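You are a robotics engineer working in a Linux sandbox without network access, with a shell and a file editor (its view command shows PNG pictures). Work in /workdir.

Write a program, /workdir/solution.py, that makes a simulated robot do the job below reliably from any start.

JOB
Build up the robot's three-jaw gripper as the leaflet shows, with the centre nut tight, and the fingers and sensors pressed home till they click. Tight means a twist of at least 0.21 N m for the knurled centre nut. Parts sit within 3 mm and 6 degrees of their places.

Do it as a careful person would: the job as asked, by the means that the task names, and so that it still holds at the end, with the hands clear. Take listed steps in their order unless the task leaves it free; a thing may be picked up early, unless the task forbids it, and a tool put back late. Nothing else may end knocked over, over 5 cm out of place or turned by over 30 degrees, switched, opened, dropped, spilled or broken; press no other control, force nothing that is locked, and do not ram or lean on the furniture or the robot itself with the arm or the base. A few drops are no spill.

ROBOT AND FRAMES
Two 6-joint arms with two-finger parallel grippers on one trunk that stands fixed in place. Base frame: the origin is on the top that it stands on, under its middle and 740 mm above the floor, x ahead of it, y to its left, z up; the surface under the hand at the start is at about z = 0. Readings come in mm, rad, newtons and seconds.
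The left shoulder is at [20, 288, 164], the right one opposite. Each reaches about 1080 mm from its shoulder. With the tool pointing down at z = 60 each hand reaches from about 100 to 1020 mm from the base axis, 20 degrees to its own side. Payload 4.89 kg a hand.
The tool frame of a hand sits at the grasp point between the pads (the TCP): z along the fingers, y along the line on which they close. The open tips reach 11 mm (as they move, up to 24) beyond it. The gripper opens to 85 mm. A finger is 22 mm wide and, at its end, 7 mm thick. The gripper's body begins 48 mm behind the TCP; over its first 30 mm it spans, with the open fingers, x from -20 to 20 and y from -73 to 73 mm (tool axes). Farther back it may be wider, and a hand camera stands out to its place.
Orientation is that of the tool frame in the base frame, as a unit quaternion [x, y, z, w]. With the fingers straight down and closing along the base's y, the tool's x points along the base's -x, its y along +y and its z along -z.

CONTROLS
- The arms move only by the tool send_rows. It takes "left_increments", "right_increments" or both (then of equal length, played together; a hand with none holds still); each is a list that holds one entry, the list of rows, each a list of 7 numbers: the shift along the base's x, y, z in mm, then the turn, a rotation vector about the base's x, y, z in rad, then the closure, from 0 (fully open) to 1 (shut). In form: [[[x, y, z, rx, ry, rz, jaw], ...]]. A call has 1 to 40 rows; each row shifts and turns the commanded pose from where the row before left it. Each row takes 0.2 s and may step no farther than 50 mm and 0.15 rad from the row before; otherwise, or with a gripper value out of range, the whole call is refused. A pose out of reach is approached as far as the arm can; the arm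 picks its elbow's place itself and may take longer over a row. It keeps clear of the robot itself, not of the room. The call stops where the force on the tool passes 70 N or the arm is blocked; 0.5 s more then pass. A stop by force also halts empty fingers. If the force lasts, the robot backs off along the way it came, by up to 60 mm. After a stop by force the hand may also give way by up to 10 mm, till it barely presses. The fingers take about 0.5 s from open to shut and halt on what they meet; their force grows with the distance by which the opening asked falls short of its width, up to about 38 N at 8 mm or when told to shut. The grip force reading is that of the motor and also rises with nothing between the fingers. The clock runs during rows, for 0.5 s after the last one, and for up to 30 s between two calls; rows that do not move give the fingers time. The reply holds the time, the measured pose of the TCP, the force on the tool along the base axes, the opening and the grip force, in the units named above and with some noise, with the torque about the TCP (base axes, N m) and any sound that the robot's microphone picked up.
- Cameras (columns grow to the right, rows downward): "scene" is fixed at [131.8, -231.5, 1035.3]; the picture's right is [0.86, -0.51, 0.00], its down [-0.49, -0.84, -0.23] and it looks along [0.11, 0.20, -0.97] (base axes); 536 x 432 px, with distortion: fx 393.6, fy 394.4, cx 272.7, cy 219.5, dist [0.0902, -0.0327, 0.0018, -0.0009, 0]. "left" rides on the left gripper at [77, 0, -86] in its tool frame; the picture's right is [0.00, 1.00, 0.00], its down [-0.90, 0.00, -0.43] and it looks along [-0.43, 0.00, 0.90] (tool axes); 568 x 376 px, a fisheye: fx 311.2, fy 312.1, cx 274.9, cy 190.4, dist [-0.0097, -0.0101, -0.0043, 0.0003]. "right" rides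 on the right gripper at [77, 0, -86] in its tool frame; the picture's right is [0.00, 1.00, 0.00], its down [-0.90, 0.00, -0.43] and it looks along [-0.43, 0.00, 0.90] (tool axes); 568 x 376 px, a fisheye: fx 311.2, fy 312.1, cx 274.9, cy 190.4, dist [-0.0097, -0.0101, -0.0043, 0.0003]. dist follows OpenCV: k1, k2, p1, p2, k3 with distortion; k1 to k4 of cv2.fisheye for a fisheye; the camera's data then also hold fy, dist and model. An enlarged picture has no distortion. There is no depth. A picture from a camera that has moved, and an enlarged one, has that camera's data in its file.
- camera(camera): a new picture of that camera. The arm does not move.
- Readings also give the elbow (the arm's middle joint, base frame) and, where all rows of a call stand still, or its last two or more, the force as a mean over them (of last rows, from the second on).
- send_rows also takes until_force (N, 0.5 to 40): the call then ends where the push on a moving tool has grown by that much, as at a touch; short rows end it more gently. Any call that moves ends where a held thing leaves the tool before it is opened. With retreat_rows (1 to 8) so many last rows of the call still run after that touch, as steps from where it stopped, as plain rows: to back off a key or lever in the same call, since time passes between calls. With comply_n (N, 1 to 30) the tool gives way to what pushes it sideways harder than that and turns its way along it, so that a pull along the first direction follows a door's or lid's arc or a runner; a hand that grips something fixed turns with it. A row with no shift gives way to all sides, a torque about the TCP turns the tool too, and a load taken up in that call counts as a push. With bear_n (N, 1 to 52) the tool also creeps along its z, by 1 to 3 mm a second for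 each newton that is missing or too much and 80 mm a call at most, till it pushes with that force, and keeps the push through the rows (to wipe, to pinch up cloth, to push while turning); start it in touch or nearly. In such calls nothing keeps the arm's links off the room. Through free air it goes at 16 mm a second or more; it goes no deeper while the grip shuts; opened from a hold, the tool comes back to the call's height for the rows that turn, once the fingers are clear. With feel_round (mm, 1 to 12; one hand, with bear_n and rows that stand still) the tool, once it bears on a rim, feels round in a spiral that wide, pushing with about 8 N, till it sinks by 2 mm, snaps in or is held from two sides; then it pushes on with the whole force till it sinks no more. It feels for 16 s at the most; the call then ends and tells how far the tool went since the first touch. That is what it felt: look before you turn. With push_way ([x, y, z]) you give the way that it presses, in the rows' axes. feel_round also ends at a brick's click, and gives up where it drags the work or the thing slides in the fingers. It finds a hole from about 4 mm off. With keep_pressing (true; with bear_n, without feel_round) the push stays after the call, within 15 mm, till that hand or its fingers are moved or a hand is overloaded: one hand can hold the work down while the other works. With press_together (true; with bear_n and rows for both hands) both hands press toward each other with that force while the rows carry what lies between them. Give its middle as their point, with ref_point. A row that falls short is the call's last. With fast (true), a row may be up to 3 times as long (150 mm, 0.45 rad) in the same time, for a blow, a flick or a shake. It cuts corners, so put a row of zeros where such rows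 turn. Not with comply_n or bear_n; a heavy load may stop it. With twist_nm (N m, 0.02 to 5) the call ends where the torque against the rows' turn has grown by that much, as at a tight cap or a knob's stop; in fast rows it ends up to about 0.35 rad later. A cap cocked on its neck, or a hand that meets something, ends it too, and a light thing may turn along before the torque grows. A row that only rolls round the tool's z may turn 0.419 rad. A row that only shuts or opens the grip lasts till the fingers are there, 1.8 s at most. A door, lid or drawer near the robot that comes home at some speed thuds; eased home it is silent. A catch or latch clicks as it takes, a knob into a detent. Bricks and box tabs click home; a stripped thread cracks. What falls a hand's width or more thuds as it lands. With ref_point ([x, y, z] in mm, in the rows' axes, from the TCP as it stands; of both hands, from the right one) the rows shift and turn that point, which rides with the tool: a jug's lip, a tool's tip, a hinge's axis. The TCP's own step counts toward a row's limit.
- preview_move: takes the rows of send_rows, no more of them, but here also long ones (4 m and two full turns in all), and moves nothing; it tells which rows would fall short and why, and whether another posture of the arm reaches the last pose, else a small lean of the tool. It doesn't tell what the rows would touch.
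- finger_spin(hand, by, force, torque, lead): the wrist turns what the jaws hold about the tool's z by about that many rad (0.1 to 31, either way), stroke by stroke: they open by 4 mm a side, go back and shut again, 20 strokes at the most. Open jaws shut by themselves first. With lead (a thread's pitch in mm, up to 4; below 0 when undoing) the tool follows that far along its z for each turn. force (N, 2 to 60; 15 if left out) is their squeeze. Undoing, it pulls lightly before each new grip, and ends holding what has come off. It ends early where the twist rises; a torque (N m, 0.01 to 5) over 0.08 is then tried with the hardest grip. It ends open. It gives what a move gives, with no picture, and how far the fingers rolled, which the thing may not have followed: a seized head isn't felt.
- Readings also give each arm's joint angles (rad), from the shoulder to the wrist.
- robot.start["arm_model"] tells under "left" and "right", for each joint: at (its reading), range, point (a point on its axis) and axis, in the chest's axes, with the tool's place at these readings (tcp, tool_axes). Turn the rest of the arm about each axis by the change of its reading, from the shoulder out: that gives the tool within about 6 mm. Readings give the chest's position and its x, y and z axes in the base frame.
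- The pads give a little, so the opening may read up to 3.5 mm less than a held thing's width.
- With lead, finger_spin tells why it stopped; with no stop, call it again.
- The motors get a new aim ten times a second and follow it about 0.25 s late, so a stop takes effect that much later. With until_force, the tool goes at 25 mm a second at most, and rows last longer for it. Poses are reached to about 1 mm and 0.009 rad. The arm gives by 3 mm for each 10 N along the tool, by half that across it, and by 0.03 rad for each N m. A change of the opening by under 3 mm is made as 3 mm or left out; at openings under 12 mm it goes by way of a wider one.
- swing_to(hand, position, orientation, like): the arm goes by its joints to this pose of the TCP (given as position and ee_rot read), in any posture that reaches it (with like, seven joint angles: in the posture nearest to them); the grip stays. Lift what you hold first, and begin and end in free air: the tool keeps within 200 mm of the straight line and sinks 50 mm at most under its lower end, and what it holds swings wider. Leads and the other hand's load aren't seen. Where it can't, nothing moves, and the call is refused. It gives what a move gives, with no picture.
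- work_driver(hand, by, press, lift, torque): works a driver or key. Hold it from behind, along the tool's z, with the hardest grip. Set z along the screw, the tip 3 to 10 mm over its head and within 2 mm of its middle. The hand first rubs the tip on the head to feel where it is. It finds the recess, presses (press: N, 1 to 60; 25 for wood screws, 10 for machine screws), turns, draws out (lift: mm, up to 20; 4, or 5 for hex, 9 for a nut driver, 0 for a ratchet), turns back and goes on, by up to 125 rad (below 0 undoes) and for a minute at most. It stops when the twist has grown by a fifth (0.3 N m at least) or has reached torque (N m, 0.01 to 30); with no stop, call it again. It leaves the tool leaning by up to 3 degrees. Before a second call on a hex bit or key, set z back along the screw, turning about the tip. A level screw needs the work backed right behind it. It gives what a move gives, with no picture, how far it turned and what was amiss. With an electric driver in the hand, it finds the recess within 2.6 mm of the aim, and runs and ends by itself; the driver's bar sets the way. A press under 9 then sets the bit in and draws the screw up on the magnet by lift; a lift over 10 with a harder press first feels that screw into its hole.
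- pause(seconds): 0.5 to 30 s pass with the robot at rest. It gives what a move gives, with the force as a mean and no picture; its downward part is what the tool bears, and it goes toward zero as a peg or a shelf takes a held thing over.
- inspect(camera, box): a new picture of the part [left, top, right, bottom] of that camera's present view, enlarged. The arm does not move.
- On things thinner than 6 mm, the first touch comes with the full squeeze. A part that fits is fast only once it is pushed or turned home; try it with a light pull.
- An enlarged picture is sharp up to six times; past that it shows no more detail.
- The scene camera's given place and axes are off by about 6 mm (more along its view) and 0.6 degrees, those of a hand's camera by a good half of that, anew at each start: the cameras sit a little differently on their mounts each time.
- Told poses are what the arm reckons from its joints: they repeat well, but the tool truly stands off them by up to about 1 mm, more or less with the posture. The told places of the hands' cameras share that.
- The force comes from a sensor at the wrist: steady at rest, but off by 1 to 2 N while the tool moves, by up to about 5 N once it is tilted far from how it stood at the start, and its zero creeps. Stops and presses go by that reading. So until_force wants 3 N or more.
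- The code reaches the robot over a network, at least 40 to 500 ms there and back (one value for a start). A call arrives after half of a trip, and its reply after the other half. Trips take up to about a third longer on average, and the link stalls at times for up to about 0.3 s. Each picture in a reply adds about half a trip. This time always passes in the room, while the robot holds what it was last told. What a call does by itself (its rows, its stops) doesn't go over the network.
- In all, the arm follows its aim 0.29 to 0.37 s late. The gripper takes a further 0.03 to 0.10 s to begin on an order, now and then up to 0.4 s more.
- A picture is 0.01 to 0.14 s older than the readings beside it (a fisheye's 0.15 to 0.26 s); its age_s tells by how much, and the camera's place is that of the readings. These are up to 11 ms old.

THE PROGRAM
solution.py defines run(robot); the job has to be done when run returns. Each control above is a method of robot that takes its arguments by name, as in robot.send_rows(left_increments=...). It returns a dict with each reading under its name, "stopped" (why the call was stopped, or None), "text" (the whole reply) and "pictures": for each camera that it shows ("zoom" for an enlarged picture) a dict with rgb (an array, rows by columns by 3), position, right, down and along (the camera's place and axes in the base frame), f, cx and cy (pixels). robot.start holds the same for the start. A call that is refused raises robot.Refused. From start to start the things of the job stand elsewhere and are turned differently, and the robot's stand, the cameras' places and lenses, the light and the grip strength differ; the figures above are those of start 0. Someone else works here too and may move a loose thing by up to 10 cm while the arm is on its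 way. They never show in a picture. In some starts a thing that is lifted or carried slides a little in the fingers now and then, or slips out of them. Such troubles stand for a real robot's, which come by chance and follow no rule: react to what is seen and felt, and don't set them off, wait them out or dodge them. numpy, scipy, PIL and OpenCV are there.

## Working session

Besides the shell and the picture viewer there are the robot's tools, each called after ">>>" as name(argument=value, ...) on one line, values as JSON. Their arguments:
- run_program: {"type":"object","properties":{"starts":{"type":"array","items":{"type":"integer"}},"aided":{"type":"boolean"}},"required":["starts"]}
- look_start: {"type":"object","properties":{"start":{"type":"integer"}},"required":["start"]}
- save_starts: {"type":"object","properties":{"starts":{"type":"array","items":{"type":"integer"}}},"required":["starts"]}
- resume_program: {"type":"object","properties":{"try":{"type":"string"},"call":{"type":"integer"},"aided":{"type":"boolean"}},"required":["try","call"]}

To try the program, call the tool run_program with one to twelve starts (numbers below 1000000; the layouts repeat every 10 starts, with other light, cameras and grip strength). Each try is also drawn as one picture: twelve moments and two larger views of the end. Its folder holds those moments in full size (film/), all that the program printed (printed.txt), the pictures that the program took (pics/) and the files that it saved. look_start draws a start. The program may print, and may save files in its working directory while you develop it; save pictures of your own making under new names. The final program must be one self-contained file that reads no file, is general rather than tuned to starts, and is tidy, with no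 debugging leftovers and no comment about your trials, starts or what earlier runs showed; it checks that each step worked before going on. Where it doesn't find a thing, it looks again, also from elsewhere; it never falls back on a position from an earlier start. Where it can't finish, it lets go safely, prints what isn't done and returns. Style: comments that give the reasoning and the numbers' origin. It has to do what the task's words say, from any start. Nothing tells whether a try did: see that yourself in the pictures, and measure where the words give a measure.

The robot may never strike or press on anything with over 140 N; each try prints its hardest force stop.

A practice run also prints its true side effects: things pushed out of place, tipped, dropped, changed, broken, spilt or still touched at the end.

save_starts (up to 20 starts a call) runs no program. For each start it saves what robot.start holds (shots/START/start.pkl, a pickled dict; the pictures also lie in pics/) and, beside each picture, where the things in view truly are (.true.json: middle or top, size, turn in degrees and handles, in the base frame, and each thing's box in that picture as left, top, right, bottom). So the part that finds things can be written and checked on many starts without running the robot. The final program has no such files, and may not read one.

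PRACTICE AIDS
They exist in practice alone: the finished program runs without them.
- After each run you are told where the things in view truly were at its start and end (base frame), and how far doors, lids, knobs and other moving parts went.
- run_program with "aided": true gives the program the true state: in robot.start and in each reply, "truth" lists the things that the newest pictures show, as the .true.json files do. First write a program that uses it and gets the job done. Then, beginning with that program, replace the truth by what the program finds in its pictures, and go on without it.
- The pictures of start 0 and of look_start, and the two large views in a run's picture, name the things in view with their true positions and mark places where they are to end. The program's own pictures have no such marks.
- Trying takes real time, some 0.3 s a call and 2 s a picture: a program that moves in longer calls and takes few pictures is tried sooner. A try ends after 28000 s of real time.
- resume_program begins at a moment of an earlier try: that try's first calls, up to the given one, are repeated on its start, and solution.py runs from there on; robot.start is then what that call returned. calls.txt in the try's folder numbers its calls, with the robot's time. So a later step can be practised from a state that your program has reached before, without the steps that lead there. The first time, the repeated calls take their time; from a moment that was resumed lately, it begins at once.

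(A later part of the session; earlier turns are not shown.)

```bash
cd /workdir; grep wall runs/0{09,10,11,12}*/printed.txt; cat runs/009*/printed.txt
```

```text
runs/009_start1/printed.txt:wall 09:31:28
runs/009_start1/printed.txt:wall 09:32:31
runs/009_start10/printed.txt:wall 09:31:29
runs/009_start10/printed.txt:wall 09:32:27
runs/009_start2/printed.txt:wall 09:31:27
runs/009_start2/printed.txt:wall 09:32:26
runs/009_start3/printed.txt:wall 09:31:27
runs/009_start3/printed.txt:wall 09:32:25
wall 09:31:28
far err [-1.   0.1  0.7] [-3. -4. -3.] sim 3.8 real 4.2
rest err [-0.5 -0.2  0.6] [ 2. -4. -3.] sim 1.0 real 1.2
rest err [-0.5 -0.1  0.6] [ 2. -4. -3.] sim 1.0 real 1.5
x0.1 err [-0.6 -0.2  0.6] [ 2. -4. -3.] sim 1.1 real 2.6
x0.1 err [-0.7 -0.1  0.6] [ 2. -4. -3.] sim 1.0 real 1.1
x0.3 err [-1.  -0.1  0.6] [ 2. -4. -3.] sim 1.0 real 1.1
x0.3 err [-0.5 -0.5  0.5] [ 2. -4. -3.] sim 1.1 real 1.2
x0.3 err [-0.2  0.2  0.6] [ 2. -4. -3.] sim 1.0 real 1.2
x-0.3 err [0.1 0.1 0.7] [ 2. -4. -3.] sim 1.1 real 2.2
x-0.3 err [0.4 0.1 0.7] [ 2. -4. -3.] sim 1.0 real 1.1
x-0.3 err [-0.6 -0.1  0.6] [ 2. -4. -3.] sim 1.0 real 1.1
x1 err [0.1 0.2 0.4] [ 2. -4. -3.] sim 1.0 real 1.0
x1 err [-0.3 -0.6  0.4] [ 2. -4. -3.] sim 1.1 real 1.4
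x-1 err [-0.  -0.1  0.3] [ 2. -4. -3.] sim 1.0 real 2.3
x-1 err [-0.7 -0.2  0.4] [ 2. -4. -3.] sim 1.0 real 1.2
x3 err [-0.1  0.   0.2] [ 2. -4. -3.] sim 1.0 real 1.2
x3 err [-0.1  0.2  0.3] [ 2. -4. -3.] sim 1.0 real 1.3
x-3 err [ 0.1 -0.3  0.3] [ 2. -4. -3.] sim 1.1 real 1.4
x-3 err [-0.9 -0.2  0.1] [ 2. -4. -3.] sim 1.0 real 2.4
z-1 err [-0.8 -0.2  1.1] [ 2. -4. -3.] sim 1.0 real 1.2
z-1 err [-0.7 -0.1  1.2] [ 2. -4. -3.] sim 1.0 real 1.2
z-3 err [-0.5 -0.1  1. ] [ 2. -4. -3.] sim 1.1 real 1.1
z-3 err [-0.6 -0.4  1. ] [ 2. -4. -3.] sim 1.0 real 1.2
z-10 err [-0.7 -0.2  0.8] [ 2. -4. -3.] sim 1.0 real 2.2
z-10 err [-0.8 -0.2  0.7] [ 2. -4. -3.] sim 1.1 real 1.5
zz-1 err [-0.7 -0.2  1.2] [ 2. -4. -3.] sim 1.8 real 1.9
zz-1 err [-0.7 -0.3  0.3] [ 2. -4. -3.] sim 2.0 real 2.1
r0.005 err [-0.6 -0.3  0.5] [-3. -4. -3.] sim 1.0 real 2.3
r0.005 err [-0.6 -0.5  0.4] [ 4. -1. -3.] sim 1.0 real 1.1
r-0.005 err [-0.6 -0.2  0.4] [-3. -4. -3.] sim 1.1 real 1.3
rest20 err [-0.6 -0.3  0.4] [-3. -4. -3.] sim 4.8 real 5.4
zoom 4.850966215133667
cam 4.276363134384155
prev 0.40973520278930664
wall 09:32:31
wall 09:31:29
far err [-0.8  0.5 -0.8] [-4. -0.  2.] sim 3.1 real 3.4
rest err [-0.5  0.3 -0.7] [-4. -2. -1.] sim 0.9 real 1.0
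rest err [-0.5  0.3 -0.7] [-4. -2. -1.] sim 1.0 real 1.6
x0.1 err [-0.6  0.3 -0.7] [-4. -2. -1.] sim 0.9 real 1.3
x0.1 err [-0.7  0.3 -0.7] [-4. -2. -1.] sim 0.9 real 2.2
x0.3 err [-1.   0.3 -0.7] [-4. -2. -1.] sim 1.0 real 1.0
x0.3 err [ 0.1  0.5 -0.8] [-4. -2. -1.] sim 0.9 real 1.0
x0.3 err [-0.3  0.5 -0.8] [-4. -2. -1.] sim 0.9 real 1.1
x-0.3 err [-0.   0.5 -0.8] [-4. -2. -1.] sim 0.9 real 1.5
x-0.3 err [ 0.3  0.5 -0.8] [-4. -2. -1.] sim 0.9 real 1.1
x-0.3 err [-0.6  0.3 -0.6] [-4. -2. -1.] sim 1.0 real 2.2
x1 err [-0.5  0.3 -0.6] [-4. -2. -1.] sim 0.9 real 1.0
x1 err [-0.6 -0.8 -0.5] [-4. -2. -1.] sim 0.9 real 1.3
x-1 err [-0.8  0.2 -0.6] [-4. -2. -1.] sim 0.9 real 1.2
x-1 err [-0.6  0.3 -0.6] [-4. -2. -1.] sim 1.0 real 1.1
x3 err [-0.5 -0.3 -0.8] [-2. -1. -1.] sim 0.9 real 1.0
x3 err [-0.4  0.1 -0.9] [-4. -2. -1.] sim 0.9 real 2.2
x-3 err [-0.6 -0.5 -0.9] [-4. -2. -1.] sim 0.9 real 1.3
x-3 err [-0.4  0.3  0.1] [-4. -2. -1.] sim 0.9 real 0.9
z-1 err [-0.8  0.1  0.1] [-4. -2. -1.] sim 1.0 real 1.1
z-1 err [-0.7  0.1 -0.1] [-4. -2. -1.] sim 0.9 real 1.1
z-3 err [-0.6  0.2  0.1] [-4. -2. -1.] sim 0.9 real 1.3
z-3 err [-0.3  0.1 -0.2] [-4. -2. -1.] sim 1.0 real 2.2
z-10 err [-0.6  0.3  0.1] [-4. -2. -1.] sim 0.9 real 1.3
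z-10 err [-0.6  0.  -0.7] [-4. -2. -1.] sim 0.9 real 1.3
zz-1 err [-0.5  0.1  0.2] [-4. -2. -1.] sim 1.7 real 1.9
zz-1 err [-0.5  0.2 -0.6] [-4. -2. -1.] sim 1.8 real 2.3
r0.005 err [-0.5  0.1 -0.7] [1. 1. 1.] sim 0.9 real 2.2
r0.005 err [-0.4  0.1 -0.6] [-4.  1.  1.] sim 0.9 real 1.2
r-0.005 err [-0.4  0.1 -0.6] [1. 1. 1.] sim 0.9 real 1.1
rest20 err [-0.4  0.1 -0.6] [1. 1. 1.] sim 4.8 real 5.0
zoom 4.13990330696106
cam 3.759164571762085
prev 0.30467891693115234
wall 09:32:27
wall 09:31:27
far err [-1.   0.   0.1] [-5.  4. -1.] sim 2.9 real 3.5
rest err [-0.5 -0.3  0.4] [-0.  4. -3.] sim 1.0 real 1.1
rest err [-0.5 -0.3  0.4] [-0.  4. -3.] sim 1.0 real 1.1
x0.1 err [-0.6 -0.3  0.4] [-0.  4. -3.] sim 1.0 real 1.1
x0.1 err [ 0.1 -0.2  0.3] [-0.  4. -3.] sim 1.1 real 3.1
x0.3 err [-0.1 -0.2  0.3] [-0.  4. -3.] sim 1.0 real 1.1
x0.3 err [-0.4 -0.2  0.3] [-0.  4. -3.] sim 1.0 real 1.1
x0.3 err [-0.7 -0.2  0.3] [-0.  4. -3.] sim 0.9 real 1.2
x-0.3 err [-0.4 -0.2  0.3] [-0.  4. -3.] sim 1.0 real 1.2
x-0.3 err [-0.1 -0.2  0.3] [-0.  4. -3.] sim 1.0 real 2.1
x-0.3 err [ 0.2 -0.2  0.3] [-0.  4. -3.] sim 1.1 real 1.2
x1 err [ 0.3 -0.4  0.4] [-0.  4. -3.] sim 0.9 real 1.0
x1 err [ 0.3 -0.4  0.3] [-0.  4. -3.] sim 1.0 real 0.9
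x-1 err [ 0.3 -0.3  0.3] [-0.  4. -3.] sim 1.0 real 1.1
x-1 err [ 0.4 -0.3  0.3] [-0.  4. -3.] sim 1.0 real 1.4
x3 err [-0.3 -0.5  0.3] [-0.  4. -3.] sim 1.0 real 2.2
x3 err [-0.2 -0.7  0.1] [-0.  4. -3.] sim 1.0 real 1.0
x-3 err [ 0.2 -0.4  0.1] [-0.  4. -3.] sim 1.0 real 1.3
x-3 err [-0.  -0.2  0.1] [-0.  4. -3.] sim 1.0 real 1.1
z-1 err [ 0.3 -0.4 -0.3] [-0.  4. -3.] sim 1.0 real 1.2
z-1 err [ 0.1 -0.2 -0.1] [-0.  4. -3.] sim 0.9 real 1.4
z-3 err [ 0.2 -0.3  0.2] [-0.  4. -3.] sim 1.0 real 2.2
z-3 err [ 0.2 -0.3  0.2] [-0.  4. -3.] sim 1.0 real 1.0
z-10 err [ 0.4 -0.1  0.9] [-0.  4. -3.] sim 1.0 real 1.0
z-10 err [ 0.4 -0.2  0.3] [-0.  4. -3.] sim 1.0 real 1.1
zz-1 err [ 0.3 -0.3  0.6] [-0.  4. -3.] sim 1.9 real 2.1
zz-1 err [0.4 0.  0. ] [-0.  4. -3.] sim 1.8 real 3.3
r0.005 err [0.4 0.  0.1] [-5.  4. -3.] sim 0.9 real 1.2
r0.005 err [ 0.4 -0.1  0. ] [-1.  5. -3.] sim 1.0 real 1.1
r-0.005 err [ 0.4 -0.1  0.1] [ 3.  2. -3.] sim 1.0 real 1.1
rest20 err [ 0.4 -0.1  0.1] [ 3.  2. -3.] sim 4.8 real 5.1
zoom 4.201819658279419
cam 4.204984426498413
prev 0.7100491523742676
wall 09:32:26
wall 09:31:27
   #1 t=3 send_rows: head pan, tilt: [0.012, 1.175]
far err [-0.3 -0.6 -0.2] [-3. -4.  2.] sim 3.0 real 3.6
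   #2 t=4 send_rows: head pan, tilt: [0.012, 1.175]
rest err [ 0.1 -0.8 -0.1] [ 0. -4.  2.] sim 0.9 real 1.1
   #3 t=5 send_rows: head pan, tilt: [0.012, 1.175]
rest err [ 0.  -0.8 -0.1] [ 0. -4.  2.] sim 1.0 real 1.1
   #4 t=6 send_rows: head pan, tilt: [0.012, 1.175]
x0.1 err [-0.1 -0.8 -0.1] [-3. -4.  2.] sim 0.9 real 1.1
   #5 t=7 send_rows: head pan, tilt: [0.012, 1.175]
x0.1 err [-0.2 -0.8 -0.1] [-3. -4.  2.] sim 1.0 real 2.5
   #6 t=8 send_rows: head pan, tilt: [0.012, 1.175]
x0.3 err [ 0.5 -1.  -0.3] [-3. -4.  2.] sim 1.0 real 1.2
   #7 t=9 send_rows: head pan, tilt: [0.012, 1.175]
x0.3 err [ 0.1 -1.  -0.3] [ 0. -4.  2.] sim 0.9 real 0.9
   #8 t=10 send_rows: head pan, tilt: [0.012, 1.175]
x0.3 err [-0.2 -1.  -0.3] [-3. -4.  2.] sim 1.0 real 0.9
   #9 t=11 send_rows: head pan, tilt: [0.012, 1.175]
x-0.3 err [ 0.2 -1.  -0.3] [ 0. -4.  2.] sim 0.9 real 1.0
   #10 t=12 send_rows: head pan, tilt: [0.012, 1.175]
x-0.3 err [ 0.4 -1.  -0.3] [-3. -4.  2.] sim 1.0 real 1.0
   #11 t=12 send_rows: head pan, tilt: [0.012, 1.175]
x-0.3 err [ 0.7 -1.  -0.3] [-3. -4.  2.] sim 0.9 real 2.2
   #12 t=14 send_rows: head pan, tilt: [0.012, 1.175]
x1 err [-0.2 -1.  -0.3] [ 0. -4.  2.] sim 1.0 real 1.3
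   #13 t=14 send_rows: head pan, tilt: [0.012, 1.175]
x1 err [ 0.5 -0.7 -0.3] [-3. -4.  2.] sim 0.9 real 1.0
   #14 t=15 send_rows: head pan, tilt: [0.012, 1.175]
x-1 err [ 0.3 -0.8 -0.4] [ 0. -4.  2.] sim 1.0 real 1.0
   #15 t=16 send_rows: head pan, tilt: [0.012, 1.175]
x-1 err [ 0.5 -0.9 -0.2] [ 0. -4.  2.] sim 1.0 real 1.1
   #16 t=17 send_rows: head pan, tilt: [0.012, 1.175]
x3 err [ 0.5 -1.1 -0.5] [-2. -1.  2.] sim 0.9 real 1.4
   #17 t=18 send_rows: head pan, tilt: [0.012, 1.175]
x3 err [ 0.6 -0.6 -0.1] [-2. -1.  2.] sim 1.0 real 2.3
   #18 t=19 send_rows: head pan, tilt: [0.012, 1.175]
x-3 err [ 0.5 -0.8 -0.1] [ 0. -4.  2.] sim 0.9 real 1.2
   #19 t=20 send_rows: head pan, tilt: [0.012, 1.175]
x-3 err [ 0.2 -0.8 -0.2] [ 0. -4.  2.] sim 1.0 real 1.2
   #20 t=21 send_rows: head pan, tilt: [0.012, 1.175]
z-1 err [ 0.3 -0.7  0.7] [-3. -4.  2.] sim 0.9 real 1.4
   #21 t=22 send_rows: head pan, tilt: [0.012, 1.175]
z-1 err [ 0.5 -0.7  0.7] [-3. -4.  2.] sim 1.0 real 1.3
   #22 t=23 send_rows: head pan, tilt: [0.012, 1.175]
z-3 err [ 0.6 -1.   0.5] [-3. -4.  2.] sim 0.9 real 1.4
   #23 t=24 send_rows: head pan, tilt: [0.012, 1.175]
z-3 err [ 0.6 -0.7  0.2] [-3. -4.  2.] sim 1.0 real 2.2
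   #24 t=25 send_rows: head pan, tilt: [0.012, 1.175]
z-10 err [ 0.3 -0.9  0.1] [-3. -4.  2.] sim 0.9 real 1.0
   #25 t=26 send_rows: head pan, tilt: [0.012, 1.175]
z-10 err [ 0.6 -0.8  0.5] [-3. -4.  2.] sim 1.0 real 1.2
   #26 t=28 send_rows: head pan, tilt: [0.012, 1.175]
zz-1 err [ 0.7 -0.8  0.2] [-3. -4.  2.] sim 1.7 real 2.1
   #27 t=29 send_rows: head pan, tilt: [0.012, 1.175]
zz-1 err [ 0.6 -0.8  0. ] [-3. -4.  2.] sim 1.8 real 2.3
   #28 t=30 send_rows: head pan, tilt: [0.012, 1.175]
r0.005 err [ 0.6 -0.9 -0.1] [ 3. -2.  2.] sim 0.9 real 2.3
   #29 t=31 send_rows: head pan, tilt: [0.012, 1.175]
r0.005 err [ 0.7 -0.9  0. ] [-2. -2.  2.] sim 1.0 real 1.2
   #30 t=32 send_rows: head pan, tilt: [0.012, 1.175]
r-0.005 err [ 0.7 -0.8 -0.1] [ 3. -2.  2.] sim 0.9 real 1.1
   #31 t=37 send_rows: head pan, tilt: [0.012, 1.175]
rest20 err [ 0.7 -0.8 -0.1] [ 3. -2.  2.] sim 4.8 real 5.1
zoom 4.388462066650391
cam 3.8589022159576416
prev 0.2928192615509033
wall 09:32:25grep: runs/010*/printed.txt: No such file or directory
grep: runs/011*/printed.txt: No such file or directory
grep: runs/012*/printed.txt: No such file or directory
```

```bash
cd /workdir && ls -la . src dev runs && cat mk.sh
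```

```text
.:
total 76
drwxr-xr-x 10 agent agent  4096 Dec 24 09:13 .
drwxr-xr-x 22 root  root   4096 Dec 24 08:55 ..
drwxr-xr-x  2 agent agent  4096 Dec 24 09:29 __pycache__
drwxr-xr-x  2 agent agent  4096 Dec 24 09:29 dev
-rwxr-xr-x  1 agent agent    92 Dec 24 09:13 mk.sh
drwxr-xr-x  2 agent agent  4096 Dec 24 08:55 pics
drwxr-xr-x 13 agent agent  4096 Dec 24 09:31 runs
drwxr-xr-x 12 agent agent  4096 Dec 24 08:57 shots
-rw-r--r--  1 agent agent 28208 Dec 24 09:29 solution.py
drwxr-xr-x  2 agent agent  4096 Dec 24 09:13 src
drwxr-xr-x  3 agent agent  4096 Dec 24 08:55 start0
drwxr-xr-x  2 agent agent  4096 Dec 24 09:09 v

dev:
total 56
drwxr-xr-x  2 agent agent 4096 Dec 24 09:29 .
drwxr-xr-x 10 agent agent 4096 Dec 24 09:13 ..
-rw-r--r--  1 agent agent 2047 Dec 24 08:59 base.py
-rw-r--r--  1 agent agent 3707 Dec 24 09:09 dims.py
-rw-r--r--  1 agent agent 2157 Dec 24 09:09 dims2.py
-rw-r--r--  1 agent agent  598 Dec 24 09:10 dims3.py
-rw-r--r--  1 agent agent 6592 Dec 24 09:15 exp1.py
-rw-r--r--  1 agent agent 1182 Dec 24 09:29 exp2.py
-rw-r--r--  1 agent agent 1408 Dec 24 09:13 hooks.py
-rw-r--r--  1 agent agent  602 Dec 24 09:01 mont.py
-rw-r--r--  1 agent agent 1614 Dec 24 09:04 tri.py
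-rw-r--r--  1 agent agent 4363 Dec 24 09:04 vis.py

runs:
total 52
drwxr-xr-x 13 agent agent 4096 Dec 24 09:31 .
drwxr-xr-x 10 agent agent 4096 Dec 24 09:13 ..
drwxr-xr-x  4 agent agent 4096 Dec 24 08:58 002_start0
drwxr-xr-x  4 agent agent 4096 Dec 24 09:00 003_start0
drwxr-xr-x  4 agent agent 4096 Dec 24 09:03 004_start0
drwxr-xr-x  4 agent agent 4096 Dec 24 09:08 005_start0
drwxr-xr-x  4 agent agent 4096 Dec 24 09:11 006_start2
drwxr-xr-x  4 agent agent 4096 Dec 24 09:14 007_start0
drwxr-xr-x  4 agent agent 4096 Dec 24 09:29 008_start10
drwxr-xr-x  4 agent agent 4096 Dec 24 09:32 009_start1
drwxr-xr-x  4 agent agent 4096 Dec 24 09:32 009_start10
drwxr-xr-x  4 agent agent 4096 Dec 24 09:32 009_start2
drwxr-xr-x  4 agent agent 4096 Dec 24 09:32 009_start3

src:
total 44
drwxr-xr-x  2 agent agent 4096 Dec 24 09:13 .
drwxr-xr-x 10 agent agent 4096 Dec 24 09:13 ..
-rw-r--r--  1 agent agent 6058 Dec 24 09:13 10_geometry.py
-rw-r--r--  1 agent agent 4485 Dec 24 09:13 20_parts.py
-rw-r--r--  1 agent agent 8767 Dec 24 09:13 30_vision.py
-rw-r--r--  1 agent agent 6308 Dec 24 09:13 40_arm.py
#!/bin/bash
cd /workdir; cat src/*.py "$@" > solution.py; python3 -m py_compile solution.py
```

```bash
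cd /workdir && cat src/10_geometry.py src/20_parts.py
```

```text
import cv2
import numpy as np
from scipy.spatial.transform import Rotation

inv = np.linalg.inv
norm = np.linalg.norm
rad = np.radians


class Setback(Exception):
    """A step did not work out; it may be tried again."""


# ---------------------------------------------------------------- geometry

def frame(at=(0, 0, 0), turn=(0, 0, 0)):
    """A 4 x 4 pose from a position and a rotation vector."""
    pose = np.eye(4)
    pose[:3, :3] = cv2.Rodrigues(np.array(turn, float))[0]
    pose[:3, 3] = at
    return pose


def upright(at=(0, 0, 0), yaw=0.0):
    return frame(at, (0, 0, yaw))


def apply(pose, points):
    return np.asarray(points, float) @ pose[:3, :3].T + pose[:3, 3]


def raised(pose, by):
    return frame((0, 0, by)) @ pose


def rotvec(pose):
    return Rotation.from_matrix(pose[:3, :3]).as_rotvec()


def yaw_of(pose):
    return np.arctan2(pose[1, 0] - pose[0, 1], pose[0, 0] + pose[1, 1])


def tilt_of(pose):
    return np.arccos(np.clip(pose[2, 2], -1, 1))


def wrapped(angle, period=2 * np.pi):
    return (angle + period / 2) % period - period / 2


def polar(radius, angle, z=0.0):
    return np.array([radius * np.cos(angle), radius * np.sin(angle), z])


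class Shape:
    """A thing as cones and boxes, which hide and obstruct, and the edges seen on it."""

    def __init__(self, pitch):
        self.pitch = pitch              # mm between the points along an edge
        self.cones, self.boxes = [], []
        self.points, self.ways = np.zeros((0, 3)), np.zeros((0, 3))

    def _add(self, points, ways):
        self.points = np.vstack([self.points, points])
        self.ways = np.vstack([self.ways, ways])
        return self

    def _line(self, start, end):
        span = np.subtract(end, start, dtype=float)
        count = max(1, round(norm(span) / self.pitch))
        return (start + np.outer((np.arange(count) + 0.5) / count, span),
                np.tile(span / norm(span), (count, 1)))

    def path(self, corners):
        for start, end in zip(corners[:-1], corners[1:]):
            self._add(*self._line(start, end))
        return self

    def arc(self, radius, z, at=(0, 0), start=0.0, end=2 * np.pi):
        count = max(1, round(radius * (end - start) / self.pitch))
        a = start + (np.arange(count) + 0.5) / count * (end - start)
        return self._add(np.c_[at[0] + radius * np.cos(a), at[1] + radius * np.sin(a), 0 * a + z],
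                         np.c_[-np.sin(a), np.cos(a), 0 * a])

    def turned(self, profile, at=(0, 0), rims=True):
        """A solid of revolution from (radius, z) pairs, bottom first."""
        for radius, z in profile if rims else ():
            self.arc(radius, z, at)
        for (r0, z0), (r1, z1) in zip(profile[:-1], profile[1:]):
            if z1 > z0:
                self.cones.append((at[0], at[1], r0, z0, r1, z1))
        return self

    def block(self, low, high, rims=True):
        self.boxes.append((np.minimum(low, high), np.maximum(low, high)))
        if rims:
            plan = [(low[0], low[1]), (high[0], low[1]), (high[0], high[1]), (low[0], high[1])]
            for z in (low[2], high[2]):
                self.path([(*corner, z) for corner in plan + plan[:1]])
            for corner in plan:
                self.path([(*corner, low[2]), (*corner, high[2])])
        return self

    def edges(self, eye):
        """Points and directions of the edges and outlines that show from the eye."""
        points, ways = [self.points], [self.ways]
        for x, y, r0, z0, r1, z1 in self.cones:
            # A cone's outline is where its normal is square to the line of sight.
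            reach = r0 + (r1 - r0) / (z1 - z0) * (eye[2] - z0)
            off_axis = np.hypot(eye[0] - x, eye[1] - y)
            if abs(reach) < off_axis:
                for side in (-1, 1):
                    a = np.arctan2(eye[1] - y, eye[0] - x) + side * np.arccos(reach / off_axis)
                    line = self._line(polar(r0, a, z0) + (x, y, 0), polar(r1, a, z1) + (x, y, 0))
                    points.append(line[0])
                    ways.append(line[1])
        points, ways = np.vstack(points), np.vstack(ways)
        seen = ~self.hides(points, eye)
        return points[seen], ways[seen]

    def hides(self, points, eye, skin=0.08):
        """Which points lie behind the solids, each shrunk by skin, as seen from the eye."""
        ray = eye - points
        ray[np.abs(ray) < 1e-9] = 1e-9
        hidden = np.zeros(len(points), bool)
        for low, high in self.boxes:
            a, b = (low + skin - points) / ray, (high - skin - points) / ray
            hidden |= np.minimum(a, b).max(1).clip(0) < np.maximum(a, b).min(1).clip(None, 1)
        for x, y, r0, z0, r1, z1 in self.cones:
            a, b = (np.array([[z0 + skin], [z1 - skin]]) - points[:, 2]) / ray[:, 2]
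            enter, leave = np.minimum(a, b).clip(0), np.maximum(a, b).clip(None, 1)
            slope = (r1 - r0) / (z1 - z0)
            u, v = points[:, 0] - x, points[:, 1] - y
            r, dr = r0 - skin + slope * (points[:, 2] - z0), slope * ray[:, 2]
            # Along the ray, distance from the axis squared less radius squared is a parabola.
            square = ray[:, 0] ** 2 + ray[:, 1] ** 2 - dr ** 2
            linear = u * ray[:, 0] + v * ray[:, 1] - r * dr
            t = np.array([enter, leave, np.clip(-linear / square.clip(1e-9), enter, leave)])
            inside = (square * t * t + 2 * linear * t + u * u + v * v - r * r).min(0) < 0
            hidden |= (enter < leave) & inside
        return hidden

    def gap(self, points):
        """The least distance from the points to the solids; below 0 inside one."""
        outside = [np.maximum(low - points, points - high) for low, high in self.boxes]
        for x, y, r0, z0, r1, z1 in self.cones:
            outside.append(np.c_[np.hypot(points[:, 0] - x, points[:, 1] - y) - max(r0, r1),
                                 np.maximum(z0 - points[:, 2], points[:, 2] - z1)])
        return min((norm(d.clip(0), axis=1) + d.max(1).clip(None, 0)).min() for d in outside)


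# ---------------------------------------------------------------- the parts
# All sizes are in mm, measured by fitting these shapes to enlarged pictures from several
# sides (good to about 0.1 mm). A part's origin is the middle of its underside; the
# body's is the middle of its top face, with x along the slot between the two lugs.

BODY_TOP = 68.0         # above the bench
PLATE_TOP = 10.0
SLOT_DEPTH = 12.0
STUD_TOP = 27.0
JAW_RADIUS = 30.7       # the middle of the cover's windows
LUG_RADIUS, LUG_TOP = 57.5, -14.0
SLOTS = rad([0, 120, -120])
LUGS = rad([60, -60])


def body_shape():
    shape = Shape(1.3).arc(47.5, 0).turned([(47.5, -58), (47.5, 0)], rims=False)
    shape.turned([(5, 0), (5, 9.7), (4, 9.7), (4, 25.8), (2.9, STUD_TOP)], rims=False)
    shape.arc(2.9, STUD_TOP)
    # The plate's edges are rounded, so they show a little inside and below its corners.
    shape.block((-61, -74, -BODY_TOP), (61, 74, -58.7), rims=False)
    shape.path([(61.4 * x, 74.3 * y, -58.6) for x, y in [(1, 1), (1, -1), (-1, -1), (-1, 1), (1, 1)]])
    for a in SLOTS:
        shape.path(apply(upright(yaw=a), [(14.2, -8.6, 0), (44.75, -8.6, 0), (44.75, 8.6, 0), (14.2, 8.6, 0)]))
        shape.arc(16.6, 0, start=a + rad(33), end=a + rad(87))
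    for a in LUGS:
        at = polar(LUG_RADIUS, a)
        shape.arc(4.3, LUG_TOP, at).arc(8.8, LUG_TOP, at, a - rad(80), a + rad(80))
        shape.turned([(8.8, -36), (8.8, LUG_TOP)], at, rims=False)
    return shape


def cover_shape():
    shape = Shape(1.2).turned([(47.45, 0), (47.45, 6.1), (16.9, 6.1), (16.9, 17.4), (16, 18.3)])
    for a in SLOTS:
        window = [(19.7, -5.8), (41.7, -5.8), (41.7, 5.8), (19.7, 5.8), (19.7, -5.8)]
        shape.path(apply(upright(yaw=a), [(x, y, 6.1) for x, y in window]))
    return shape.arc(5.2, 18.3)


class Kind:
    """A sort of part, and how it is held."""

    def __init__(self, name, shape, height, radius, folds, width, tips, aside=0.0):
        self.name, self.shape, self.height, self.radius = name, shape, height, radius
        self.folds = folds      # it looks the same after 1/folds of a turn; 0 if it is round
        self.width = width      # between the pads
        self.tips = tips        # height of the fingertips on it
        self.aside = aside      # the pads' middle stands this far from its axis


BODY = body_shape()
BLOCK = Shape(1.0).block((-42, -20, 0), (42, 20, 24))
RING = Kind("wedge ring",
            Shape(0.8).turned([(16, 0), (16, 1)], rims=False)
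            .turned([(15.95, 1), (15.95, 10.3), (14.8, 11.5), (10, 11.5), (10, 21.3), (8.8, 22.5)])
            .arc(5.4, 22.5),
            height=22.5, radius=16, folds=0, width=20, tips=14.5)
JAW = Kind("base jaw",
           Shape(0.7).block((-12.9, -7.9, 0), (12.9, 7.9, 11)).block((-9.65, -4.8, 11), (9.65, 4.8, 20.9))
           .turned([(3, 20.9), (3, 29.1), (1.8, 31)]),
           height=31, radius=15, folds=2, width=9.8, tips=14.5)
COVER = Kind("slotted cover", cover_shape(),
             height=18.3, radius=47.5, folds=3, width=34, tips=11, aside=3)
NUT = Kind("centre nut",
           Shape(0.8).turned([(9, 0), (9, 4.6), (13.8, 4.6), (13.8, 17), (13, 18)], rims=False)
           .arc(13, 18).arc(4.3, 18),
           height=18, radius=14, folds=0, width=28, tips=6.5)
FINGER = Kind("gripper finger",
              Shape(0.8).turned([(7.5, 0), (7.5, 11), (7.5, 23.5), (5, 26.5), (5, 41.2), (3.5, 43.5)]),
              height=43.5, radius=7.5, folds=0, width=15, tips=8)
SENSOR = Kind("jaw sensor",
              Shape(0.8).turned([(3, 0), (4, 1.5), (4, 18), (7, 18), (7, 44), (5.5, 46), (3.9, 46), (3.9, 52.4), (3.3, 53)]),
              height=53, radius=7, folds=0, width=14, tips=26, aside=3)


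def tip_reach(opening):
    """How far the fingertips stand beyond the TCP: the arc of their 57 mm links that
    gives the stated 11 mm when open and 24 mm when shut."""
    return np.sqrt(57.15 ** 2 - (opening / 2 - 5.8) ** 2) - 32.9


def hand_shape(opening):
    """The robot's own hand in the tool frame, from its stated sizes."""
    shape, tip, inner = Shape(1.0), tip_reach(opening), opening / 2
    for side in (-1, 1):
        shape.block((-11, side * inner, tip - 38), (11, side * (inner + 7), tip), rims=False)
        shape.block((-8, side * inner, tip - 38), (8, side * (inner + 14), tip - 7), rims=False)
        shape.block((-19, side * inner, -48), (19, side * (inner + 38), tip - 38), rims=False)
    return shape.block((-38, -60, -140), (38, 60, -48), rims=False)
```

```bash
cd /workdir && cat src/30_vision.py src/40_arm.py
```

```text
# ---------------------------------------------------------------- seeing

class View:
    """An enlarged (so undistorted) picture, and the pose of the camera that took it."""

    def __init__(self, picture, mount):
        told = np.eye(4)
        axes = np.c_[picture["right"], picture["down"], picture["along"]]
        told[:3, :3], told[:3, 3] = Rotation.from_matrix(axes).as_matrix(), picture["position"]
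        self.pose = told @ mount
        self.eye = self.pose[:3, 3]
        self.f, self.middle = picture["f"], np.array([picture["cx"], picture["cy"]])
        self.rgb = picture["rgb"]
        self.size = np.array(self.rgb.shape[1::-1])
        # The square root gives edges on black parts about the weight of those on bright ones.
        self.image = cv2.GaussianBlur(np.sqrt(self.rgb.astype(np.float32) + 4) * 20, (0, 0), 0.9)
        # Most of a picture is plain surface, so its median slope measures the grain.
        self.grain = max(0.4, np.median(norm(self.image[:, 2:] - self.image[:, :-2], axis=2)) / 2)
        self._maps = {}

    def project(self, points):
        local = apply(inv(self.pose), points)
        return local[..., :2] / local[..., 2:] * self.f + self.middle

    def on_plane(self, pixel, point, normal=(0, 0, 1)):
        """Where the line of sight of a pixel meets a plane."""
        ray = self.pose[:3, :3] @ np.r_[(pixel - self.middle) / self.f, 1]
        return self.eye + ray * np.dot(point - self.eye, normal) / np.dot(ray, normal)

    def scale(self, point):
        """Pixels to the mm at a point."""
        return self.f / apply(inv(self.pose), point)[2]

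    def outline(self, shape, pose, others):
        """The shape's edge points that show, with their pixels and normals in the picture."""
        points, ways = shape.edges(apply(inv(pose), self.eye))
        world = apply(pose, points)
        pixels = self.project(world)
        along = self.project(apply(pose, points + 0.1 * ways)) - pixels
        normals = along[:, ::-1] * (1, -1) / norm(along, axis=1, keepdims=True).clip(1e-9)
        seen = ((pixels > 4) & (pixels < self.size - 5)).all(1)
        for other, at in others:
            seen &= ~other.hides(apply(inv(at), world), apply(inv(at), self.eye), skin=-0.1)
        return points[seen], pixels[seen], normals[seen]

    def nearest_edges(self, pixels, normals, reach):
        """How far along each normal an edge lies, in pixels, and how sure it is (0 to 1)."""
        steps = np.arange(-np.ceil(reach) - 2, np.ceil(reach) + 3)
        along = normals[:, ::-1] * (-1, 1)
        profile = 0
        for aside in (-3, -1, 1, 3):
            grid = ((pixels + aside * along)[:, None] + steps[:, None] * normals[:, None]).astype(np.float32)
            profile = profile + cv2.remap(self.image, grid, None, cv2.INTER_LINEAR,
                                          borderMode=cv2.BORDER_REPLICATE) / 4
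        slope = norm(profile[:, 2:] - profile[:, :-2], axis=2) / 2 / self.grain
        before, here, after, steps = slope[:, :-2], slope[:, 1:-1], slope[:, 2:], steps[2:-2]
        merit = ((here >= before) & (here > after)) * here / (here + 6) * np.exp(-0.7 * (steps / reach) ** 2)
        best = np.arange(len(pixels)), merit.argmax(1)
        before, here, after = before[best], here[best], after[best]
        between = np.clip(0.5 * (before - after) / (before - 2 * here + after).clip(None, -1e-6), -0.5, 0.5)
        return steps[best[1]] + between, (merit[best] > 0) * here ** 4 / (here ** 4 + 1.8 ** 4)

    def edge_maps(self, shrink):
        """For eight directions, how much of an edge there is across them, in a smaller picture."""
        if shrink not in self._maps:
            small = cv2.resize(self.image, None, fx=1 / shrink, fy=1 / shrink, interpolation=cv2.INTER_AREA)
            dx, dy = (cv2.Sobel(small, cv2.CV_32F, *order, scale=1 / 8) for order in ((1, 0), (0, 1)))
            slopes = np.array([norm(dx * np.cos(a) + dy * np.sin(a), axis=2)
                               for a in np.arange(8) * np.pi / 8], np.float32)
            across = (slopes - np.roll(slopes, 4, axis=0)).clip(0)
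            across /= across + 3 + 2 * self.grain
            # Taking off the local mean keeps print and other busy patches from matching everything.
            self._maps[shrink] = np.array([cv2.GaussianBlur(m, (0, 0), 0.8) - 0.7 * cv2.blur(m, (15, 15))
                                           for m in across])
        return self._maps[shrink]


def fit(views, shape, posed, sigma, others=(), reaches=(0.8, 0.5, 0.3, 0.2, 0.2)):
    """Adjusts x so that the shape at posed(x, i) lies on the edges of each view i.

    Robust Gauss-Newton steps, looking for edges within the reaches (mm) one after another;
    sigma is how far each x is expected to be from 0. Returns x and the share of the
    shape's edge points that found their edge."""
    sigma = np.array(sigma, float)
    x, share = np.zeros(len(sigma)), 0.0
    for reach in reaches:
        slopes, misses, sure, widths = [], [], [], []
        for i, view in enumerate(views):
            pose = posed(x, i)
            points, pixels, normals = view.outline(shape, pose, others)
            if len(points) < 12:
                return x, 0.0
            width = max(reach * view.scale(pose[:3, 3]), 1.5 + 2 * reach)
            miss, weight = view.nearest_edges(pixels, normals, width)
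            moved = [view.project(apply(posed(x + step, i), points)) for step in 1e-5 * np.eye(len(x))]
            slopes.append(((moved - pixels) * normals).sum(2).T / 1e-5)
            misses.append(miss)
            sure.append(weight)
            widths.append(np.full(len(miss), width))
        slopes, misses, sure, widths = map(np.concatenate, (slopes, misses, sure, widths))
        step = np.zeros(len(x))
        for _ in range(6):
            # Neighbouring points err alike, so each counts as if it were good to 2 pixels only.
            weight = sure / (1 + ((misses - slopes @ step) / (0.4 * widths)) ** 2) ** 2 / 2 ** 2
            step = np.linalg.solve(slopes.T @ (slopes * weight[:, None]) + np.diag(sigma ** -2),
                                   slopes.T @ (weight * misses) - x / sigma ** 2)
        x = x + step
        share = np.mean(sure * (np.abs(misses - slopes @ step) < 0.6 * widths))
    return x, share


def refine(view, shape, pose, sigma, others=(), axes=None, **options):
    """Fits a pose near the given one. sigma: shifts along and turns about the axes (else the base's)."""
    pivot = frame(apply(pose, shape.points.mean(0) * (0, 0, 1)))
    if axes is not None:
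        pivot[:3, :3] = axes[:3, :3]
    rest = inv(pivot) @ pose

    def posed(x, _=0):
        return pivot @ frame(x[:3], x[3:]) @ rest

    x, share = fit([view], shape, posed, sigma, others, **options)
    return posed(x), share


def search(view, shape, guesses, span, others=(), normal=(0, 0, 1), keep=3):
    """Slides each guessed pose by up to span mm in a plane; returns the few that match best."""
    heart = shape.points.mean(0)
    scale = view.scale(apply(guesses[0], heart))
    shrink = max(1, round(0.45 * scale))        # matching is done at about 0.45 mm a pixel
    room = int(span * scale / shrink) + 1
    maps = np.pad(view.edge_maps(shrink), ((0, 0), (room, room + 2), (room, room + 2)))
    windows = np.lib.stride_tricks.sliding_window_view(maps, (2 * room + 1,) * 2, axis=(1, 2))
    found = []
    for pose in guesses:
        _, pixels, normals = view.outline(shape, pose, others)
        if len(pixels) < 30:
            continue
        thinned = slice(None, None, 1 + len(pixels) // 250)
        column, row = np.round((pixels[thinned] + 0.5) / shrink - 0.5).astype(int).T
        way = np.round(np.arctan2(normals[thinned, 1], normals[thinned, 0]) * 8 / np.pi).astype(int) % 8
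        match = windows[way, row, column].sum(0) / (len(way) + 15)
        shift = (np.array(np.unravel_index(match.argmax(), match.shape)[::-1]) - room) * shrink
        middle = apply(pose, heart)
        moved = view.on_plane(view.project(middle) + shift, middle, normal)
        found.append((match.max(), frame(moved - middle) @ pose))
    return [pose for _, pose in sorted(found, key=lambda entry: -entry[0])[:keep]]


def locate(view, shape, guesses, span, sigma, others=(), axes=None, normal=(0, 0, 1)):
    """Search, then fit. Returns the best pose and its share of edges found."""
    fits = [refine(view, shape, pose, sigma, others, axes, reaches=(1.5, 1.0, 0.6, 0.3, 0.2, 0.2))
            for pose in search(view, shape, guesses, span, others, normal)]
    return max(fits, key=lambda entry: entry[1], default=(guesses[0], 0.0))


# Expected errors of a pose (x, y, z in mm, turns in rad) for a thing that rests on a level face.
RESTING = (3, 3, 0.4, 0.002, 0.002, 0.1)


# ---------------------------------------------------------------- the arms

DOWN = frame(turn=(0, np.pi, 0))        # fingers straight down, closing along y
TRAVEL_Z = 205.0    # TCP height at which a held sensor (50 mm below it) clears the fingers (121 mm)


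def tool(at, yaw=0.0, lean=0.0):
    """A tool pose. The camera looks along the yaw; a lean below 0 brings it lower."""
    return upright(at, yaw) @ frame(turn=(0, lean, 0)) @ DOWN


def at_height(pose, z):
    return raised(pose, z - pose[2, 3])


class Link:
    """The robot, its newest readings and what it has heard."""

    def __init__(self, robot):
        self.robot, self.now = robot, robot.start

    def call(self, control, **arguments):
        try:
            reply = getattr(self.robot, control)(**arguments)
        except self.robot.Refused as refusal:
            raise Setback(f"{control} was refused: {refusal}") from refusal
        if "left_position" in reply:
            self.now = reply
        return reply


class Arm:
    def __init__(self, link, side):
        self.link, self.side = link, side
        self.sign = 1 if side == "left" else -1
        start = link.robot.start
        self.foot = np.array(start["arm_model"][side]["point"][0][:2])
        self.lens = start["pictures"][side]
        self.camera = inv(self.pose) @ View(self.lens, np.eye(4)).pose     # as told, in the tool frame
        self.mount = np.eye(4)          # how the camera truly sits on that place
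        self.body = None                # the body's pose as this arm reckons it
        self.closure = 0.0

    def reading(self, name):
        return np.array(self.link.now[f"{self.side}_{name}"], float)

    @property
    def pose(self):
        return frame(self.reading("position"), Rotation.from_quat(self.reading("ee_rot")).as_rotvec())

    @property
    def opening(self):
        return float(self.reading("opening"))

    def hand(self):
        return hand_shape(self.opening), self.pose

    def heading(self, pose):
        """The way the arm points for this pose: its wrist is 142 mm behind the TCP and
        127 mm beside the arm's plane (from arm_model)."""
        x, y = apply(pose, (0, 0, -142))[:2] - self.foot
        return np.arctan2(y, x) + self.sign * np.arcsin(min(1, 127 / np.hypot(x, y)))

    def roll(self, pose):
        """The last joint's angle at this pose; it can go to 175 degrees either way."""
        return wrapped(yaw_of(pose @ DOWN) - self.heading(pose))

    def rows(self, poses, pace, turn_pace):
        """Rows along straight lines through the poses, turning the way round that the wrist can."""
        rows, last = [], self.pose
        for goal in poses:
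            start = last
            yaws = np.array([self.heading(end) + self.roll(end) for end in (start, goal)])
            leans = np.array([rotvec(upright(yaw=-yaw) @ end @ DOWN) for yaw, end in zip(yaws, (start, goal))])
            places = np.array([start[:3, 3], goal[:3, 3]])
            turn = abs(yaws[1] - yaws[0]) + norm(leans[1] - leans[0])
            count = int(max(norm(places[1] - places[0]) / pace, turn / turn_pace)) + 1
            for k in range(1, count + 1):
                mix = np.array([1 - k / count, k / count])
                pose = upright(mix @ places, mix @ yaws) @ frame(turn=mix @ leans) @ DOWN
                rows.append(np.r_[pose[:3, 3] - last[:3, 3], rotvec(pose @ inv(last)), self.closure].tolist())
                last = pose
        return rows

    def rest(self, count):
        return [[0.0] * 6 + [self.closure]] * count

    def send(self, rows, **options):
        """Plays rows, 40 to a call, until one is stopped."""
        for first in range(0, len(rows), 40):
            reply = self.link.call("send_rows", **{f"{self.side}_increments": [rows[first:first + 40]]}, **options)
            if reply["stopped"]:
                break
        return reply

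    def reaches(self, *poses):
        """Whether the arm can go through these poses, by the robot's own preview."""
        if any(abs(self.roll(pose)) > rad(172) for pose in poses):
            return False
        rows = self.rows(poses, 300, 0.7)
        reply = self.link.call("preview_move", **{f"{self.side}_increments": [rows]})
        return "fall short" not in reply["text"]

    def move(self, *poses, pace=35.0):
        """Goes through free air. Two rows of rest let the arm (0.37 s late) stand still for a picture."""
        reply = self.send(self.rows(poses, pace, 0.14) + self.rest(2))
        if reply["stopped"]:
            raise Setback(reply["stopped"])
        error = inv(poses[-1]) @ self.pose
        if norm(error[:3, 3]) > 8 or norm(rotvec(error)) > 0.06:
            raise Setback(f"the {self.side} arm fell short")

    def settle(self, pose):
        """Goes to a pose near by, and takes out the 1 mm by which a plain move may miss."""
        for _ in range(3):
            self.move(pose, pace=12)
            error = inv(pose) @ self.pose
            if norm(apply(error, (0, 0, 35)) - (0, 0, 35)) < 0.2 and norm(rotvec(error)) < 0.005:
                break

    def open_to(self, opening):
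        self.closure = float(np.clip(1 - opening / 85, 0, 1))
        self.send(self.rest(3))

    def look(self, points, margin=8.0):
        """An enlarged picture that holds the points and margin mm around them."""
        local = apply(inv(self.pose @ self.camera @ self.mount), np.atleast_2d(points))
        off_axis = norm(local[:, :2], axis=1, keepdims=True).clip(1e-6)
        angle = np.arctan2(off_axis, local[:, 2:])
        bent = angle * (1 + sum(k * angle ** (2 * i + 2) for i, k in enumerate(self.lens["dist"][:4])))
        pixels = local[:, :2] / off_axis * bent * self.lens["f"] + (self.lens["cx"], self.lens["cy"])
        size = np.array(self.lens["rgb"].shape[1::-1])
        # A box under a sixth of the picture's width would show no more detail.
        side = np.ptp(pixels, axis=0).max() + 2 * margin * self.lens["f"] / norm(local, axis=1).mean()
        side = int(np.clip(side, size[0] / 6, size[1]))
        corner = np.clip((pixels.min(0) + pixels.max(0) - side) / 2, 0, size - side).astype(int)
        reply = self.link.call("inspect", camera=self.side, box=np.r_[corner, corner + side].tolist())
        return View(reply["pictures"]["zoom"], self.mount)
```

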